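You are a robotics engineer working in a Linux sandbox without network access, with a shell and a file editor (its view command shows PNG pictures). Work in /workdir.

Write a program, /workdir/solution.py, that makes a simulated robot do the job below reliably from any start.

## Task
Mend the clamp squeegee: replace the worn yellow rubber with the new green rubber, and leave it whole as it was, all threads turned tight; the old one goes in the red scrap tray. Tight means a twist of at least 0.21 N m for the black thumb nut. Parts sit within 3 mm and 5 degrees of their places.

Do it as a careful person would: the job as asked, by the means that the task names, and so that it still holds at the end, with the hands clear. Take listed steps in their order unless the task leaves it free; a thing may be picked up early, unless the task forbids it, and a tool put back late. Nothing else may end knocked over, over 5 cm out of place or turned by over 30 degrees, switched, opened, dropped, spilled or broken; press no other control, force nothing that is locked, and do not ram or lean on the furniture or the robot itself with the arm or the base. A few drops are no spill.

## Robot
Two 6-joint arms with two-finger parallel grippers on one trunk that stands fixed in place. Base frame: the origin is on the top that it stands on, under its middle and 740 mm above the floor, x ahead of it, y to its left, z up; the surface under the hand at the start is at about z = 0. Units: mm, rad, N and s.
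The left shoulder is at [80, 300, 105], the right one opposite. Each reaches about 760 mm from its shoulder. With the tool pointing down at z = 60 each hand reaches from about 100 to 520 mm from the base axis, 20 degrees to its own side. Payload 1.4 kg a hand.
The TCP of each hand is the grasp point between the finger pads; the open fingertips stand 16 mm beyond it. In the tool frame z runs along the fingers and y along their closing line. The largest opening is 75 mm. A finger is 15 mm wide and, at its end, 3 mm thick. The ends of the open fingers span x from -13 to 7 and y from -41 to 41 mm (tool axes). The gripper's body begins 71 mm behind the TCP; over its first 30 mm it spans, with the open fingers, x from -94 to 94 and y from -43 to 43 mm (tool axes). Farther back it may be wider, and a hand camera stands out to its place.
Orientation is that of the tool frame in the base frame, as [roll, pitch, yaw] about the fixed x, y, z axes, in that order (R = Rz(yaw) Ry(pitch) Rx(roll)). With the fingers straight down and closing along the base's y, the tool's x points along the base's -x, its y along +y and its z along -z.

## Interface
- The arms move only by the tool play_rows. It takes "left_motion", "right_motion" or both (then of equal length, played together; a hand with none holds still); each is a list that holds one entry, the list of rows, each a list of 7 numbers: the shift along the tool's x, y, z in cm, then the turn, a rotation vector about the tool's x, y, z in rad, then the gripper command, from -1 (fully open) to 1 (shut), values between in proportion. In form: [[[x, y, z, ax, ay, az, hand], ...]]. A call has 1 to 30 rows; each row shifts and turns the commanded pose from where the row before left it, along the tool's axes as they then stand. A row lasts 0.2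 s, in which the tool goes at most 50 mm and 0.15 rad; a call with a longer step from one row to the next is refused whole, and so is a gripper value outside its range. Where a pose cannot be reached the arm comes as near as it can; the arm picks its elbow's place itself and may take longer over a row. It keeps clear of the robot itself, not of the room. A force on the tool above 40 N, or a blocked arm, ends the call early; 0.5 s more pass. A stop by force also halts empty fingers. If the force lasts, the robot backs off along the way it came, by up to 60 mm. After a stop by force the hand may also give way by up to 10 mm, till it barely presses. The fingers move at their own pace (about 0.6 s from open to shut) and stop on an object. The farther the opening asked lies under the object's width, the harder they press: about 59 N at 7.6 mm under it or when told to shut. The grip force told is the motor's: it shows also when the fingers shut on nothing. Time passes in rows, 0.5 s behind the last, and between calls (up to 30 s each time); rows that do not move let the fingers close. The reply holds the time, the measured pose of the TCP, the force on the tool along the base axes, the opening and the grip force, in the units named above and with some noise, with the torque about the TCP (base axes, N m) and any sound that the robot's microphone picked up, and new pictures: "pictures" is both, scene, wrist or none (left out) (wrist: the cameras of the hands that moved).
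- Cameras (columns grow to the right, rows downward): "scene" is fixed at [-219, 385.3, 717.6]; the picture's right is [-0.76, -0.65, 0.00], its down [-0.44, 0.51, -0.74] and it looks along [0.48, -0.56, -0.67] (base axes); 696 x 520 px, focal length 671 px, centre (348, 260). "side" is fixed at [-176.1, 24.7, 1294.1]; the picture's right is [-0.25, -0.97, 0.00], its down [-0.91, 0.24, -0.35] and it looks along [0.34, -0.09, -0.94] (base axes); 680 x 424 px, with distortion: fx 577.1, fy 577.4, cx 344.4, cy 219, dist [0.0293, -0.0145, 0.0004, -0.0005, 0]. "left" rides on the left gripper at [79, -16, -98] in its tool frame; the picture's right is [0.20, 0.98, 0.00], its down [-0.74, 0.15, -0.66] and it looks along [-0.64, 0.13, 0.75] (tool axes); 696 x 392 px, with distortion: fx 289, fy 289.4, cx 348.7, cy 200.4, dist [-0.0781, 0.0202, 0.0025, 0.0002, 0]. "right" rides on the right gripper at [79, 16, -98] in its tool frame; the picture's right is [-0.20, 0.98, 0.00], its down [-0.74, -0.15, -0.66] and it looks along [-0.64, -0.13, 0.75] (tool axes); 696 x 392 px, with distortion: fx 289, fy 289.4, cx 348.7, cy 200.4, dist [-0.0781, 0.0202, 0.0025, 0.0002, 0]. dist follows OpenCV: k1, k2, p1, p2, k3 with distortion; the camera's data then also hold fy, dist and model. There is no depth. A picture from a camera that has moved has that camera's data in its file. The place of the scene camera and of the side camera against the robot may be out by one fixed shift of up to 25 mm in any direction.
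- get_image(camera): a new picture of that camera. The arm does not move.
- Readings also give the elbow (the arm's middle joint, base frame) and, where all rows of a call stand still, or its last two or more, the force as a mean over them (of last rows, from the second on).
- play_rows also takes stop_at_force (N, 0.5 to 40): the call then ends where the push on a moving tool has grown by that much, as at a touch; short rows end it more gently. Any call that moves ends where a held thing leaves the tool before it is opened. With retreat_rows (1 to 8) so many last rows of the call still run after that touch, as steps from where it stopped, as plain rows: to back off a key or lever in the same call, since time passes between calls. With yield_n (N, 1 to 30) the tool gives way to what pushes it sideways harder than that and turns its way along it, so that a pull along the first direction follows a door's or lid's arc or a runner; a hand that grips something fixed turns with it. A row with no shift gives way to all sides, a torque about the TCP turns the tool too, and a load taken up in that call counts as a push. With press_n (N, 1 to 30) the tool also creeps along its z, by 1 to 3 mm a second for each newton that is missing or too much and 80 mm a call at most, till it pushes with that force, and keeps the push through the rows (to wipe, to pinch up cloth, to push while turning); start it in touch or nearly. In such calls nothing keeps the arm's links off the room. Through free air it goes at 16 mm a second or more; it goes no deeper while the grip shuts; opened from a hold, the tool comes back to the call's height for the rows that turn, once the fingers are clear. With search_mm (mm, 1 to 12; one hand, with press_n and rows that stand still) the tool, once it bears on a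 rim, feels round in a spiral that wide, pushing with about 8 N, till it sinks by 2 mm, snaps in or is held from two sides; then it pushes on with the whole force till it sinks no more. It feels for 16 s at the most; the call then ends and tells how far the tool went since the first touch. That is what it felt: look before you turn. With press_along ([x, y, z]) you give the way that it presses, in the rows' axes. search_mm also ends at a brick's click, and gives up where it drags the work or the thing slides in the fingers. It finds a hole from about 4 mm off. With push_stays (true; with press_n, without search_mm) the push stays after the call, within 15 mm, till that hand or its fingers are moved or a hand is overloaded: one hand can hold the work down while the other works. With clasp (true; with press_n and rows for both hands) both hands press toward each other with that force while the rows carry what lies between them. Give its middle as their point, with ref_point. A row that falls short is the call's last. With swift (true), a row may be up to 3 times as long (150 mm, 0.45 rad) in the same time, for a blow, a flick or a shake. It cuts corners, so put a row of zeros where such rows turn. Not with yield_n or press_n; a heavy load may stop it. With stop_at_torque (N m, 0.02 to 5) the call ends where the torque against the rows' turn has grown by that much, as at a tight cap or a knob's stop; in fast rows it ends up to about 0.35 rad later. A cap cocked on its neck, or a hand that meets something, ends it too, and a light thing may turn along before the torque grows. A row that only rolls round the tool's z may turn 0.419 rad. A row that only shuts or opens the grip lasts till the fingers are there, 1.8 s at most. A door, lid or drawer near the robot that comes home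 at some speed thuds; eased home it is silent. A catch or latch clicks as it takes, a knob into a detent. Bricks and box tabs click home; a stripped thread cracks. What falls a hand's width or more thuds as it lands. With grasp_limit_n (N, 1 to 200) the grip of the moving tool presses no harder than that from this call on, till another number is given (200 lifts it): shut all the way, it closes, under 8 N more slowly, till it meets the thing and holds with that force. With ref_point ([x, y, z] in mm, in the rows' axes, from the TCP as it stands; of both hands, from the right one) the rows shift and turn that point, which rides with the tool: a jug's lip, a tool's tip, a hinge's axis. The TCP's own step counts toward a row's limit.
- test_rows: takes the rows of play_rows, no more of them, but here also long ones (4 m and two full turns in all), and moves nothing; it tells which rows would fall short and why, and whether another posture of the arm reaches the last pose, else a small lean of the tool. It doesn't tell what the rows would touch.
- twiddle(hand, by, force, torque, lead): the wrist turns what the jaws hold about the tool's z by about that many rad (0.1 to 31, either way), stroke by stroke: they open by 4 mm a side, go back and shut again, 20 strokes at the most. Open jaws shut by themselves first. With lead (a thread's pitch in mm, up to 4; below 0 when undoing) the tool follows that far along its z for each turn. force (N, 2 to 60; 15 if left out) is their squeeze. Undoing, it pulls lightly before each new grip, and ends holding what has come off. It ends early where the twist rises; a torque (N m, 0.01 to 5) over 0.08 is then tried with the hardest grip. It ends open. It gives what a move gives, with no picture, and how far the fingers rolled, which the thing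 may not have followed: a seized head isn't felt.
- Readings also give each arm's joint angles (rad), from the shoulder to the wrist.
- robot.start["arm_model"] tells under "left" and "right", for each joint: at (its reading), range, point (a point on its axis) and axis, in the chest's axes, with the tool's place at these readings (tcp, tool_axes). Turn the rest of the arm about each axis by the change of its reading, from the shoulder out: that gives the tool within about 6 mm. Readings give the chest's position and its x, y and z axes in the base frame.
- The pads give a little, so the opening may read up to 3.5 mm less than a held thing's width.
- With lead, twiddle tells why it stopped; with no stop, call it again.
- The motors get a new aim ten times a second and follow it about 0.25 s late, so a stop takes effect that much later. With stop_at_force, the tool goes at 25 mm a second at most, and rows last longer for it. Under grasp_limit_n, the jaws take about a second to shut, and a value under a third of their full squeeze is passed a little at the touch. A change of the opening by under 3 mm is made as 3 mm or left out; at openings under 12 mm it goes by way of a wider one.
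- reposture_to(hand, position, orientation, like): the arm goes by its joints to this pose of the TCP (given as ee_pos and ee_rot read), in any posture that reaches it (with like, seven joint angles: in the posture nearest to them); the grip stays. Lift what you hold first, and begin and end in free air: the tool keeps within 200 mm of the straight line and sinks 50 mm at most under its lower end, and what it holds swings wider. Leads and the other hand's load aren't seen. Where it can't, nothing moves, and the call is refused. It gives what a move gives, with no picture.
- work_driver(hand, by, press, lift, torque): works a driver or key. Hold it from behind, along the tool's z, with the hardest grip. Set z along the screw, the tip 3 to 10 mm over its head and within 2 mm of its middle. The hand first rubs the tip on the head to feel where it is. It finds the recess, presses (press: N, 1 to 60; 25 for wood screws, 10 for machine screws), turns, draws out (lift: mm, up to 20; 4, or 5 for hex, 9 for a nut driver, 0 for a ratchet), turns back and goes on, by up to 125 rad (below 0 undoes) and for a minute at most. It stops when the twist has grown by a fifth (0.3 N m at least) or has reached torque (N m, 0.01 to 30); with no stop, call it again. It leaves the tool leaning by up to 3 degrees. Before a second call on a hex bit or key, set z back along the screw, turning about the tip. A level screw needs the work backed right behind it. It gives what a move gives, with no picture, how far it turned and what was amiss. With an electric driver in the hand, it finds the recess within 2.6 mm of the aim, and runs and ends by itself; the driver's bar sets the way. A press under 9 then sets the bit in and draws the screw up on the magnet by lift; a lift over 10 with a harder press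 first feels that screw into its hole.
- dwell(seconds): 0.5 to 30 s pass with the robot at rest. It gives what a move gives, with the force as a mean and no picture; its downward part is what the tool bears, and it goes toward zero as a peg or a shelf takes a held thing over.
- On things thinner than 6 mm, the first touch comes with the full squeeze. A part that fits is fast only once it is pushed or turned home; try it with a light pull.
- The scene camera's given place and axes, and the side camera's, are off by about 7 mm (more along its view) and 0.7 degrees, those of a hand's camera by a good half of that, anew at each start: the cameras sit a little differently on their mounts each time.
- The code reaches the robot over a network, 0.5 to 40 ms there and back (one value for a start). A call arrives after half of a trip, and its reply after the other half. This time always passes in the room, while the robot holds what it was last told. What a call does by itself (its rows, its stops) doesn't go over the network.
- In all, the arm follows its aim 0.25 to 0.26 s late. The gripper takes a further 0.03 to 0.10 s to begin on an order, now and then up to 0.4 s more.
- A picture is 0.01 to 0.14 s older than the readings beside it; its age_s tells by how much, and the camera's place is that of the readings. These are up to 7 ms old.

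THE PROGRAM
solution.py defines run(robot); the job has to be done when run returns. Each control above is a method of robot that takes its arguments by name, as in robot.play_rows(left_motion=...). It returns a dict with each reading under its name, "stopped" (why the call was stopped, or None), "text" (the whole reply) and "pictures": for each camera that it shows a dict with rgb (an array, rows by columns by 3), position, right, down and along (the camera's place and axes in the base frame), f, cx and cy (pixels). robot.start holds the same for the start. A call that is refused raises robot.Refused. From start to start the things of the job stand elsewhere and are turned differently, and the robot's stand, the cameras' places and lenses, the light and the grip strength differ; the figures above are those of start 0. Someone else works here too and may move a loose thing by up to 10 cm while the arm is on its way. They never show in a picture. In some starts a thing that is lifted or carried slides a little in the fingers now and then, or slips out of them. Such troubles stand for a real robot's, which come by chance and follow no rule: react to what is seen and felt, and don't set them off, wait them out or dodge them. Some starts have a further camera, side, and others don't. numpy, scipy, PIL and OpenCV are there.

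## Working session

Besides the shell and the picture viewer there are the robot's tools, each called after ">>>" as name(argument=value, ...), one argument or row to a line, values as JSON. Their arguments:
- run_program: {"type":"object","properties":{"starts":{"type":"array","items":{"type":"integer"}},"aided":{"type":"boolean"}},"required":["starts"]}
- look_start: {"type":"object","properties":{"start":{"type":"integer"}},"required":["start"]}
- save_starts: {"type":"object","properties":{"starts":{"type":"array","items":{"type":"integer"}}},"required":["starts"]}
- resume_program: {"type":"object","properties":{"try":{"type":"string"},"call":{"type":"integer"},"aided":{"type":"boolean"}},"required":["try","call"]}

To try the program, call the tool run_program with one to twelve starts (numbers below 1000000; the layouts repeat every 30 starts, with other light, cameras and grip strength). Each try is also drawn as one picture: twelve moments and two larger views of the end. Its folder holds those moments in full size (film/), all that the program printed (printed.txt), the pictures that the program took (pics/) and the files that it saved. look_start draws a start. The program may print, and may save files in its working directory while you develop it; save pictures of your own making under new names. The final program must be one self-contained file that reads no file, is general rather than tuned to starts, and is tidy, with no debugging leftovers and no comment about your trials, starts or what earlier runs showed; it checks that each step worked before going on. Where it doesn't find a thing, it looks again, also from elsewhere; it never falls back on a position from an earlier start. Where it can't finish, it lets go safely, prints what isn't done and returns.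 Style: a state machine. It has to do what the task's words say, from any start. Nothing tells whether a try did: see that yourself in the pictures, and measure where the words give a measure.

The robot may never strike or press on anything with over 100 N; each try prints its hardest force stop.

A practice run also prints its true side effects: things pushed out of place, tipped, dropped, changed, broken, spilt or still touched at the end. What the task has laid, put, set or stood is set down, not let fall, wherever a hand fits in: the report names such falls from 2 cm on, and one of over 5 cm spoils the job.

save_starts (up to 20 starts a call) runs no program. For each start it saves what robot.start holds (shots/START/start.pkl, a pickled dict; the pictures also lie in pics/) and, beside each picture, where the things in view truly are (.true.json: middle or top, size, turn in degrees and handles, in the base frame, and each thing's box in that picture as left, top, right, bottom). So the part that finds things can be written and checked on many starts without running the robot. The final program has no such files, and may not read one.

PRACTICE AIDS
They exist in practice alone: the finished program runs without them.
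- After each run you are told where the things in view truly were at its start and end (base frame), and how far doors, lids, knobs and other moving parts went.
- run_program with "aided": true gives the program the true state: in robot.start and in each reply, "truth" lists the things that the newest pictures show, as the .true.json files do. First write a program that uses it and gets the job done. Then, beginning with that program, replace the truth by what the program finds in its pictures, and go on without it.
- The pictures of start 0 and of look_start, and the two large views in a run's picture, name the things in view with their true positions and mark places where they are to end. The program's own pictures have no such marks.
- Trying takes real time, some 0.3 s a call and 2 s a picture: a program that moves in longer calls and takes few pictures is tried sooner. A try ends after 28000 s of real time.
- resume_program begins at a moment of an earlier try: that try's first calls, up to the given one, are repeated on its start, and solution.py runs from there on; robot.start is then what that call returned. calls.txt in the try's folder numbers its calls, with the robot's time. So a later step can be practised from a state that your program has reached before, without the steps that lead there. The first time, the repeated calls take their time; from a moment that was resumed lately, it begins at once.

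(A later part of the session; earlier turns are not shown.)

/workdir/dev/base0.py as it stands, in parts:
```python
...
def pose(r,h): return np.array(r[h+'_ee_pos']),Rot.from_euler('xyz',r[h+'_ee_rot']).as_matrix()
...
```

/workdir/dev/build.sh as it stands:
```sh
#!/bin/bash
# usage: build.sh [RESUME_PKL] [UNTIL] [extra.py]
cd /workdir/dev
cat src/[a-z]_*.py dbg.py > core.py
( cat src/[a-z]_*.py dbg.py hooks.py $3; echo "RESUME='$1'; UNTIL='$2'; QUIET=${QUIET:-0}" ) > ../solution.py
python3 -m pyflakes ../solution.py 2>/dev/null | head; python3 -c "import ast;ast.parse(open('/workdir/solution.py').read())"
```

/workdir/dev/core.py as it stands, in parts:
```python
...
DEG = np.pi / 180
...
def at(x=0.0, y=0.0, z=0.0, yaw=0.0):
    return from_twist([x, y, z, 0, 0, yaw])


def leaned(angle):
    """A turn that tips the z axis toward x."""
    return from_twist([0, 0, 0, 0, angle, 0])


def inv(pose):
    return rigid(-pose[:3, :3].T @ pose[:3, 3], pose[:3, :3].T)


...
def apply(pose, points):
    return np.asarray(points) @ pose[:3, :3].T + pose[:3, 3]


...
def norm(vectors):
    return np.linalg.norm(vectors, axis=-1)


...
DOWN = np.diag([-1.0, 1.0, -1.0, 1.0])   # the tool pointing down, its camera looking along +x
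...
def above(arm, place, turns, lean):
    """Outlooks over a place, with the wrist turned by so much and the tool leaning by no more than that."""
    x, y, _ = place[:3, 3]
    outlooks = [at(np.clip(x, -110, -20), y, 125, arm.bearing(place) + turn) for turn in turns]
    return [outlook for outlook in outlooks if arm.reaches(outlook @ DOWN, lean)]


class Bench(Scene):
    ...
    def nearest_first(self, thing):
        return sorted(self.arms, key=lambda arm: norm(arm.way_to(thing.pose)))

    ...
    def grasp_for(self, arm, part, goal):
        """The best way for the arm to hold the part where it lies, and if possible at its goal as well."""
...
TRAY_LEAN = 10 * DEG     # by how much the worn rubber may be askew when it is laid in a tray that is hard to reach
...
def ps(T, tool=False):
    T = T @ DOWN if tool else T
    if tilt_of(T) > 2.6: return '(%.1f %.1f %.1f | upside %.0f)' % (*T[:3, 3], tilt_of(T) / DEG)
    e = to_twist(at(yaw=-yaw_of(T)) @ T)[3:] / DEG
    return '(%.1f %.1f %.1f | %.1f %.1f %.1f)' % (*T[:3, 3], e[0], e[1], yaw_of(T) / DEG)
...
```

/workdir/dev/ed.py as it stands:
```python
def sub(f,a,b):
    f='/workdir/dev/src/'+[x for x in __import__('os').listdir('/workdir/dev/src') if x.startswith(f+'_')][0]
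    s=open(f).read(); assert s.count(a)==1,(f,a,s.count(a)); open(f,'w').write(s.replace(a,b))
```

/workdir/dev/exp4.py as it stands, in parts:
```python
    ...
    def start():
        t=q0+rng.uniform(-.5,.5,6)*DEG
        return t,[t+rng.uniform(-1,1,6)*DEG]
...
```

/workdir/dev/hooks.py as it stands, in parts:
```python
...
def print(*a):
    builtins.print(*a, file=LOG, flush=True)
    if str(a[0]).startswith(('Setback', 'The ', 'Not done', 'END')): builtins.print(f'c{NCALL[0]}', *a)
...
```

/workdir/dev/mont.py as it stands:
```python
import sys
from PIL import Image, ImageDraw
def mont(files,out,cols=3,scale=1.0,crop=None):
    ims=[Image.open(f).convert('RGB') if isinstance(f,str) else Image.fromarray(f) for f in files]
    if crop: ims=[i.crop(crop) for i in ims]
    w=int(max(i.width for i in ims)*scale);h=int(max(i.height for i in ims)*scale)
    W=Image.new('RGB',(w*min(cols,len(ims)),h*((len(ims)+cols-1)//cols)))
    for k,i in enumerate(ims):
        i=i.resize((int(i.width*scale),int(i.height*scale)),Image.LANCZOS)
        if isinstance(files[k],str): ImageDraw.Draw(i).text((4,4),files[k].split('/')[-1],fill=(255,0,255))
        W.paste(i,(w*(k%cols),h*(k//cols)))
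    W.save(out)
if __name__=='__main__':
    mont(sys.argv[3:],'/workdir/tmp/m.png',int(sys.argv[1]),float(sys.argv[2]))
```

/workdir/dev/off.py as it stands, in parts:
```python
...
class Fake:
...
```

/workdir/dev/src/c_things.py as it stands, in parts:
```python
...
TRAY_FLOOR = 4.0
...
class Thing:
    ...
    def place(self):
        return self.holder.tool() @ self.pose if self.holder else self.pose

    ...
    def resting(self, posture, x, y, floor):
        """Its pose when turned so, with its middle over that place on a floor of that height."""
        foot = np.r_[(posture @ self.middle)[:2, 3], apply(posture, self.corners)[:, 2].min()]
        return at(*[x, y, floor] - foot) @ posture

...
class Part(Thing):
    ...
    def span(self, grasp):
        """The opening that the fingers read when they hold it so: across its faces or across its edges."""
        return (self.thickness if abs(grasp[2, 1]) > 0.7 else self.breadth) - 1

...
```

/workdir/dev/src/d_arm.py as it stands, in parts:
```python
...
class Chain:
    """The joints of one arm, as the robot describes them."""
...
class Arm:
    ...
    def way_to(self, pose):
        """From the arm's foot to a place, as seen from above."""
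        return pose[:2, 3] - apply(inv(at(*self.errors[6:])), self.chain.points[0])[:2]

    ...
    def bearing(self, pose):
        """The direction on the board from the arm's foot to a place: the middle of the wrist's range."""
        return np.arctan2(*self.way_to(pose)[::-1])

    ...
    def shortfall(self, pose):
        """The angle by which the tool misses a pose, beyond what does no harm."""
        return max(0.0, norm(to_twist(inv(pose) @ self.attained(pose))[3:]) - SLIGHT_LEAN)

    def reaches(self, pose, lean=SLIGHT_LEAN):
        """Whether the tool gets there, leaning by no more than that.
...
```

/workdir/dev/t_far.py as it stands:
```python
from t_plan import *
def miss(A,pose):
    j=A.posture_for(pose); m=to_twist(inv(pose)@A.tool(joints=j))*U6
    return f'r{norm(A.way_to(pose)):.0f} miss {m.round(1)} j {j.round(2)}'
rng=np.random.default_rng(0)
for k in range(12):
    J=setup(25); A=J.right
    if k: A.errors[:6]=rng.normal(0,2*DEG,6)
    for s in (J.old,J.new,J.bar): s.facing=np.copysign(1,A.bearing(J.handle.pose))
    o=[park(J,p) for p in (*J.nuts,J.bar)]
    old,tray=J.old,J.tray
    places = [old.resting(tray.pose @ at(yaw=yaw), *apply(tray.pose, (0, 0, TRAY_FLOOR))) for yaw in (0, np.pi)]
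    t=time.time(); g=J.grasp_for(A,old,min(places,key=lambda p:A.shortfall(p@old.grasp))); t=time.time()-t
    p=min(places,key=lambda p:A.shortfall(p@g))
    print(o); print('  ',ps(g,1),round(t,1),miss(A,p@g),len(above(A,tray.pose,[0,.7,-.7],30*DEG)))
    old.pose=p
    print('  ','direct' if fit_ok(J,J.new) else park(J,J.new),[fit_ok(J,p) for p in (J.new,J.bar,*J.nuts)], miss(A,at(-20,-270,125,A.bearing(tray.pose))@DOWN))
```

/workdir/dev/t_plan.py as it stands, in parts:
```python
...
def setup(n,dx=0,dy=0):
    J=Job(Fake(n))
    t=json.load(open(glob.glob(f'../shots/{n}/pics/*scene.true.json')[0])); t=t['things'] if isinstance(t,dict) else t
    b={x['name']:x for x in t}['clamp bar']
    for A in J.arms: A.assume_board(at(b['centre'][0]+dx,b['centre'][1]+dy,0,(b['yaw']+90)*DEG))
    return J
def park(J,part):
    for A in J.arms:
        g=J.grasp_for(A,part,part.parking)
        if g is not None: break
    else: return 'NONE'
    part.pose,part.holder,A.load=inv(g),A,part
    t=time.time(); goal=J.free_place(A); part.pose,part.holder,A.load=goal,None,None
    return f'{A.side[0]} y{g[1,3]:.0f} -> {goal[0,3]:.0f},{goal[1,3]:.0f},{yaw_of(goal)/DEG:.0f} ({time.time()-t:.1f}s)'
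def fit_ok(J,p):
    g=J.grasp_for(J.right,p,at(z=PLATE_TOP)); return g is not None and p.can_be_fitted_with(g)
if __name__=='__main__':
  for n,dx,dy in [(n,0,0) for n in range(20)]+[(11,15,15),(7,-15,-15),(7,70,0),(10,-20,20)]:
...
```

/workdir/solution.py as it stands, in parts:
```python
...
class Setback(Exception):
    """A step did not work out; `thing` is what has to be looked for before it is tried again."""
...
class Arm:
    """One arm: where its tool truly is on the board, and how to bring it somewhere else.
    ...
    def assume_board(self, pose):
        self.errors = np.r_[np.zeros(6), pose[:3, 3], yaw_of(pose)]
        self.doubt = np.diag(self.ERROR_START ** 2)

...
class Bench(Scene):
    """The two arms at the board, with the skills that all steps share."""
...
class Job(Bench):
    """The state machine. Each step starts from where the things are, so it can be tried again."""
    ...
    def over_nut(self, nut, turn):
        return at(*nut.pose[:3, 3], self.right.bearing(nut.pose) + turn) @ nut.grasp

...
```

```bash
cd /workdir/dev && cat > e1.py <<'E'
from ed import sub
sub('f', '''def above(arm, place, turns, lean):
    """Outlooks over a place, with the wrist turned by so much and the tool leaning by no more than that."""
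    x, y, _ = place[:3, 3]
    outlooks = [at(np.clip(x, -110, -20), y, 125, arm.bearing(place) + turn) for turn in turns]
    return [outlook for outlook in outlooks if arm.reaches(outlook @ DOWN, lean)]
''', '''def above(arm, place, turns, most_lean):
    """Outlooks over a place, with the wrist turned by so much; a far place is looked at aslant."""
    pivot = at(np.clip(place[0, 3], -110, -20), place[1, 3], -40, arm.bearing(place))
    lean = np.clip((norm(arm.way_to(pivot)) - 420) / 330, 0, most_lean)
    outlooks = [pivot @ leaned(-lean) @ at(z=165, yaw=turn) for turn in turns]
    return [outlook for outlook in outlooks if arm.reaches(outlook @ DOWN, 8 * DEG)]
''')
sub('f', "(30 * DEG, 8 * DEG)):", "(0.55, 0)):")
E
python3 e1.py && ./build.sh && python3 t_far.py | grep miss | grep -v direct | cut -c1-140; python3 t_plan.py | cut -c1-200
```

```text
   (-10.0 -55.0 16.5 | 0.0 0.0 -90.0) 0.3 r514 miss [-0.1  0.1  0.   0.3  0.6 -2. ] j [-0.39  1.    0.72  1.42  1.56  2.01] 3
   (-10.0 -55.0 16.5 | 0.0 0.0 -90.0) 0.3 r514 miss [-0.1  0.   0.   0.2  0.4 -1.4] j [-0.4   1.    0.71  1.41  1.58  2.01] 3
   (-10.0 -55.0 16.5 | 0.0 0.0 -90.0) 0.2 r514 miss [-0.1  0.   0.   0.3  0.6 -2. ] j [-0.44  0.97  0.75  1.46  1.58  2.01] 3
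   (-10.0 -55.0 16.5 | 0.0 0.0 -90.0) 0.2 r514 miss [-0.1  0.1  0.   0.4  0.7 -2.6] j [-0.31  1.01  0.76  1.45  1.58  2.01] 3
   (-10.0 -55.0 16.5 | 0.0 0.0 -90.0) 0.3 r514 miss [-0.1  0.   0.   0.2  0.4 -1.4] j [-0.41  0.96  0.73  1.37  1.59  2.01] 3
   (-10.0 -55.0 16.5 | 0.0 0.0 -90.0) 0.2 r514 miss [-0.1  0.   0.   0.2  0.5 -1.7] j [-0.42  1.    0.75  1.45  1.58  2.01] 3
   (-10.0 -55.0 16.5 | 0.0 0.0 -90.0) 0.3 r514 miss [-0.1  0.   0.   0.2  0.4 -1.4] j [-0.36  1.    0.73  1.4   1.56  2.01] 3
   (-10.0 -40.0 16.5 | 0.0 0.0 -90.0) 0.3 r522 miss [-0.   0.   0.   0.1  0.2 -0.7] j [-0.34  1.06  0.59  1.42  1.61  2.01] 3
   (-10.0 -40.0 16.5 | 0.0 0.0 -90.0) 0.3 r522 miss [-0. -0.  0. -0.  0.  0.] j [-0.41  1.03  0.61  1.48  1.52  2.01] 3
   (-10.0 -55.0 16.5 | 0.0 0.0 -90.0) 0.2 r514 miss [-0.   0.   0.   0.1  0.3 -0.9] j [-0.45  0.95  0.72  1.46  1.57  2.01] 3
   (-10.0 -55.0 16.5 | 0.0 0.0 -90.0) 0.3 r514 miss [-0.2  0.1  0.   0.5  0.9 -3.2] j [-0.35  0.99  0.7   1.4   1.59  2.01] 3
   (-10.0 -55.0 16.5 | 0.0 0.0 -90.0) 0.3 r514 miss [-0.1  0.1  0.   0.4  0.7 -2.5] j [-0.38  1.04  0.66  1.44  1.55  2.01] 3Traceback (most recent call last):
  File "/workdir/dev/t_plan.py", line 23, in <module>
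    print(n,o,g is not None and g[1,3],'direct' if fit_ok(J,J.new) else park(J,J.new),[fit_ok(J,p) for p in (J.new,J.bar,*J.nuts)])
                                                                        ~~~~^^^^^^^^^
  File "/workdir/dev/t_plan.py", line 15, in park
    t=time.time(); goal=J.free_place(A); part.pose,part.holder,A.load=goal,None,None
                        ~~~~~~~~~~~~^^^
  File "/workdir/dev/core.py", line 1628, in free_place
    raise Setback(f'there is no room for the {part.name}')
core.Setback: there is no room for the new rubber
```

>>> run_program(
  starts=[25,55,85,115],
  aided=true,
)

```text
start 25: the program ran to its end; ended at 895 s after 446 calls; force stops 0; side effects: none; picture: runs/042_start25/film.png
truly, at the start (base frame, mm): new green rubber middle [210.0, 34.0, 22.0], turned 40.0 degrees; clamp bar middle [433.0, -203.0, 32.0], turned -50.0 degrees; black thumb nut middle [394.0, -157.0, 46.0], turned -50.0 degrees; black thumb nut middle [471.0, -250.0, 46.0], turned -50.0 degrees; worn yellow rubber middle [425.0, -210.0, 21.0], turned -50.0 degrees; red scrap tray top [590.0, -424.0, 13.0], turned 40.0 degrees; squeegee board middle [417.0, -216.0, 9.0], turned -50.0 degrees; squeegee handle middle [462.0, -180.0, 28.0], turned -50.0 degrees; red scrap tray middle [590.0, -424.0, 20.0], turned 40.0 degrees; squeegee leaflet middle [594.0, -2.0, 133.0], turned -52.0 degrees
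truly, at the end (base frame, mm): new green rubber middle [426.0, -210.0, 21.0], turned -51.0 degrees; clamp bar middle [432.0, -203.0, 32.0], turned -51.0 degrees; black thumb nut middle [395.0, -157.0, 46.0], turned 30.0 degrees; black thumb nut middle [471.0, -250.0, 46.0], turned 30.0 degrees; worn yellow rubber middle [596.0, -427.0, 18.0], turned -139.0 degrees; red scrap tray top [590.0, -424.0, 13.0], turned 40.0 degrees; squeegee board middle [417.0, -216.0, 9.0], turned -50.0 degrees; squeegee handle middle [462.0, -180.0, 28.0], turned -51.0 degrees; red scrap tray middle [590.0, -424.0, 20.0], turned 40.0 degrees; squeegee leaflet middle [594.0, -2.0, 133.0], turned -52.0 degrees
c360 The left nut is tight at 0.35 N m.
c431 The right nut is tight at 0.39 N m.
c446 The squeegee is mended.
c446 END DONE {}

start 55: the program ran to its end; ended at 906 s after 459 calls; force stops 0; side effects: none; picture: runs/042_start55/film.png
truly, at the start (base frame, mm): new green rubber middle [210.0, 34.0, 22.0], turned 40.0 degrees; clamp bar middle [433.0, -203.0, 32.0], turned -50.0 degrees; black thumb nut middle [394.0, -157.0, 46.0], turned -50.0 degrees; black thumb nut middle [471.0, -250.0, 46.0], turned -50.0 degrees; worn yellow rubber middle [425.0, -210.0, 21.0], turned -50.0 degrees; red scrap tray top [590.0, -424.0, 13.0], turned 40.0 degrees; squeegee board middle [417.0, -216.0, 9.0], turned -50.0 degrees; squeegee handle middle [462.0, -180.0, 28.0], turned -50.0 degrees; red scrap tray middle [590.0, -424.0, 20.0], turned 40.0 degrees; squeegee leaflet middle [594.0, -2.0, 133.0], turned -52.0 degrees
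truly, at the end (base frame, mm): new green rubber middle [425.0, -209.0, 21.0], turned -50.0 degrees; clamp bar middle [433.0, -203.0, 32.0], turned -51.0 degrees; black thumb nut middle [395.0, -157.0, 46.0], turned 33.0 degrees; black thumb nut middle [470.0, -250.0, 46.0], turned 27.0 degrees; worn yellow rubber middle [595.0, -427.0, 18.0], turned -139.0 degrees; red scrap tray top [590.0, -424.0, 13.0], turned 40.0 degrees; squeegee board middle [417.0, -216.0, 9.0], turned -50.0 degrees; squeegee handle middle [462.0, -180.0, 28.0], turned -51.0 degrees; red scrap tray middle [590.0, -424.0, 20.0], turned 40.0 degrees; squeegee leaflet middle [594.0, -2.0, 133.0], turned -52.0 degrees
c207 Setback (put the new rubber on the studs): the right arm stopped in row 18 (right hand): the held thing left the tool; the commanded pose is now the measured one
c378 The left nut is tight at 0.36 N m.
c444 The right nut is tight at 0.36 N m.
c459 The squeegee is mended.
c459 END DONE {'FIT_NEW': 1}

start 85: the program ran to its end; ended at 860 s after 435 calls; force stops 0; side effects: none; picture: runs/042_start85/film.png
truly, at the start (base frame, mm): new green rubber middle [210.0, 34.0, 22.0], turned 40.0 degrees; clamp bar middle [433.0, -203.0, 32.0], turned -50.0 degrees; black thumb nut middle [394.0, -157.0, 46.0], turned -50.0 degrees; black thumb nut middle [471.0, -250.0, 46.0], turned -50.0 degrees; worn yellow rubber middle [425.0, -210.0, 21.0], turned -50.0 degrees; red scrap tray top [590.0, -424.0, 13.0], turned 40.0 degrees; squeegee board middle [417.0, -216.0, 9.0], turned -50.0 degrees; squeegee handle middle [462.0, -180.0, 28.0], turned -50.0 degrees; red scrap tray middle [590.0, -424.0, 20.0], turned 40.0 degrees; squeegee leaflet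 middle [594.0, -2.0, 133.0], turned -52.0 degrees
truly, at the end (base frame, mm): new green rubber middle [425.0, -211.0, 21.0], turned -51.0 degrees; clamp bar middle [433.0, -204.0, 32.0], turned -51.0 degrees; black thumb nut middle [395.0, -157.0, 46.0], turned 38.0 degrees; black thumb nut middle [471.0, -250.0, 46.0], turned 31.0 degrees; worn yellow rubber middle [593.0, -426.0, 18.0], turned -139.0 degrees; red scrap tray top [590.0, -424.0, 13.0], turned 40.0 degrees; squeegee board middle [417.0, -216.0, 9.0], turned -50.0 degrees; squeegee handle middle [462.0, -180.0, 28.0], turned -51.0 degrees; red scrap tray middle [590.0, -424.0, 20.0], turned 40.0 degrees; squeegee leaflet middle [594.0, -2.0, 133.0], turned -52.0 degrees
c351 The left nut is tight at 0.37 N m.
c420 The right nut is tight at 0.38 N m.
c435 The squeegee is mended.
c435 END DONE {}

start 115: the program ran to its end; ended at 884 s after 443 calls; force stops 0; side effects: none; picture: runs/042_start115/film.png
truly, at the start (base frame, mm): new green rubber middle [210.0, 34.0, 22.0], turned 40.0 degrees; clamp bar middle [433.0, -203.0, 32.0], turned -50.0 degrees; black thumb nut middle [394.0, -157.0, 46.0], turned -50.0 degrees; black thumb nut middle [471.0, -250.0, 46.0], turned -50.0 degrees; worn yellow rubber middle [425.0, -210.0, 21.0], turned -50.0 degrees; red scrap tray top [590.0, -424.0, 13.0], turned 40.0 degrees; squeegee board middle [417.0, -216.0, 9.0], turned -50.0 degrees; squeegee handle middle [462.0, -180.0, 28.0], turned -50.0 degrees; red scrap tray middle [590.0, -424.0, 20.0], turned 40.0 degrees; squeegee leaflet middle [594.0, -2.0, 133.0], turned -52.0 degrees
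truly, at the end (base frame, mm): new green rubber middle [426.0, -210.0, 21.0], turned -51.0 degrees; clamp bar middle [433.0, -204.0, 32.0], turned -51.0 degrees; black thumb nut middle [395.0, -157.0, 46.0], turned 35.0 degrees; black thumb nut middle [471.0, -250.0, 46.0], turned 24.0 degrees; worn yellow rubber middle [591.0, -426.0, 18.0], turned -138.0 degrees; red scrap tray top [590.0, -424.0, 13.0], turned 40.0 degrees; squeegee board middle [417.0, -216.0, 9.0], turned -50.0 degrees; squeegee handle middle [462.0, -180.0, 28.0], turned -51.0 degrees; red scrap tray middle [590.0, -424.0, 20.0], turned 40.0 degrees; squeegee leaflet middle [594.0, -2.0, 133.0], turned -52.0 degrees
c359 The left nut is tight at 0.39 N m.
c428 The right nut is tight at 0.36 N m.
c443 The squeegee is mended.
c443 END DONE {}
```

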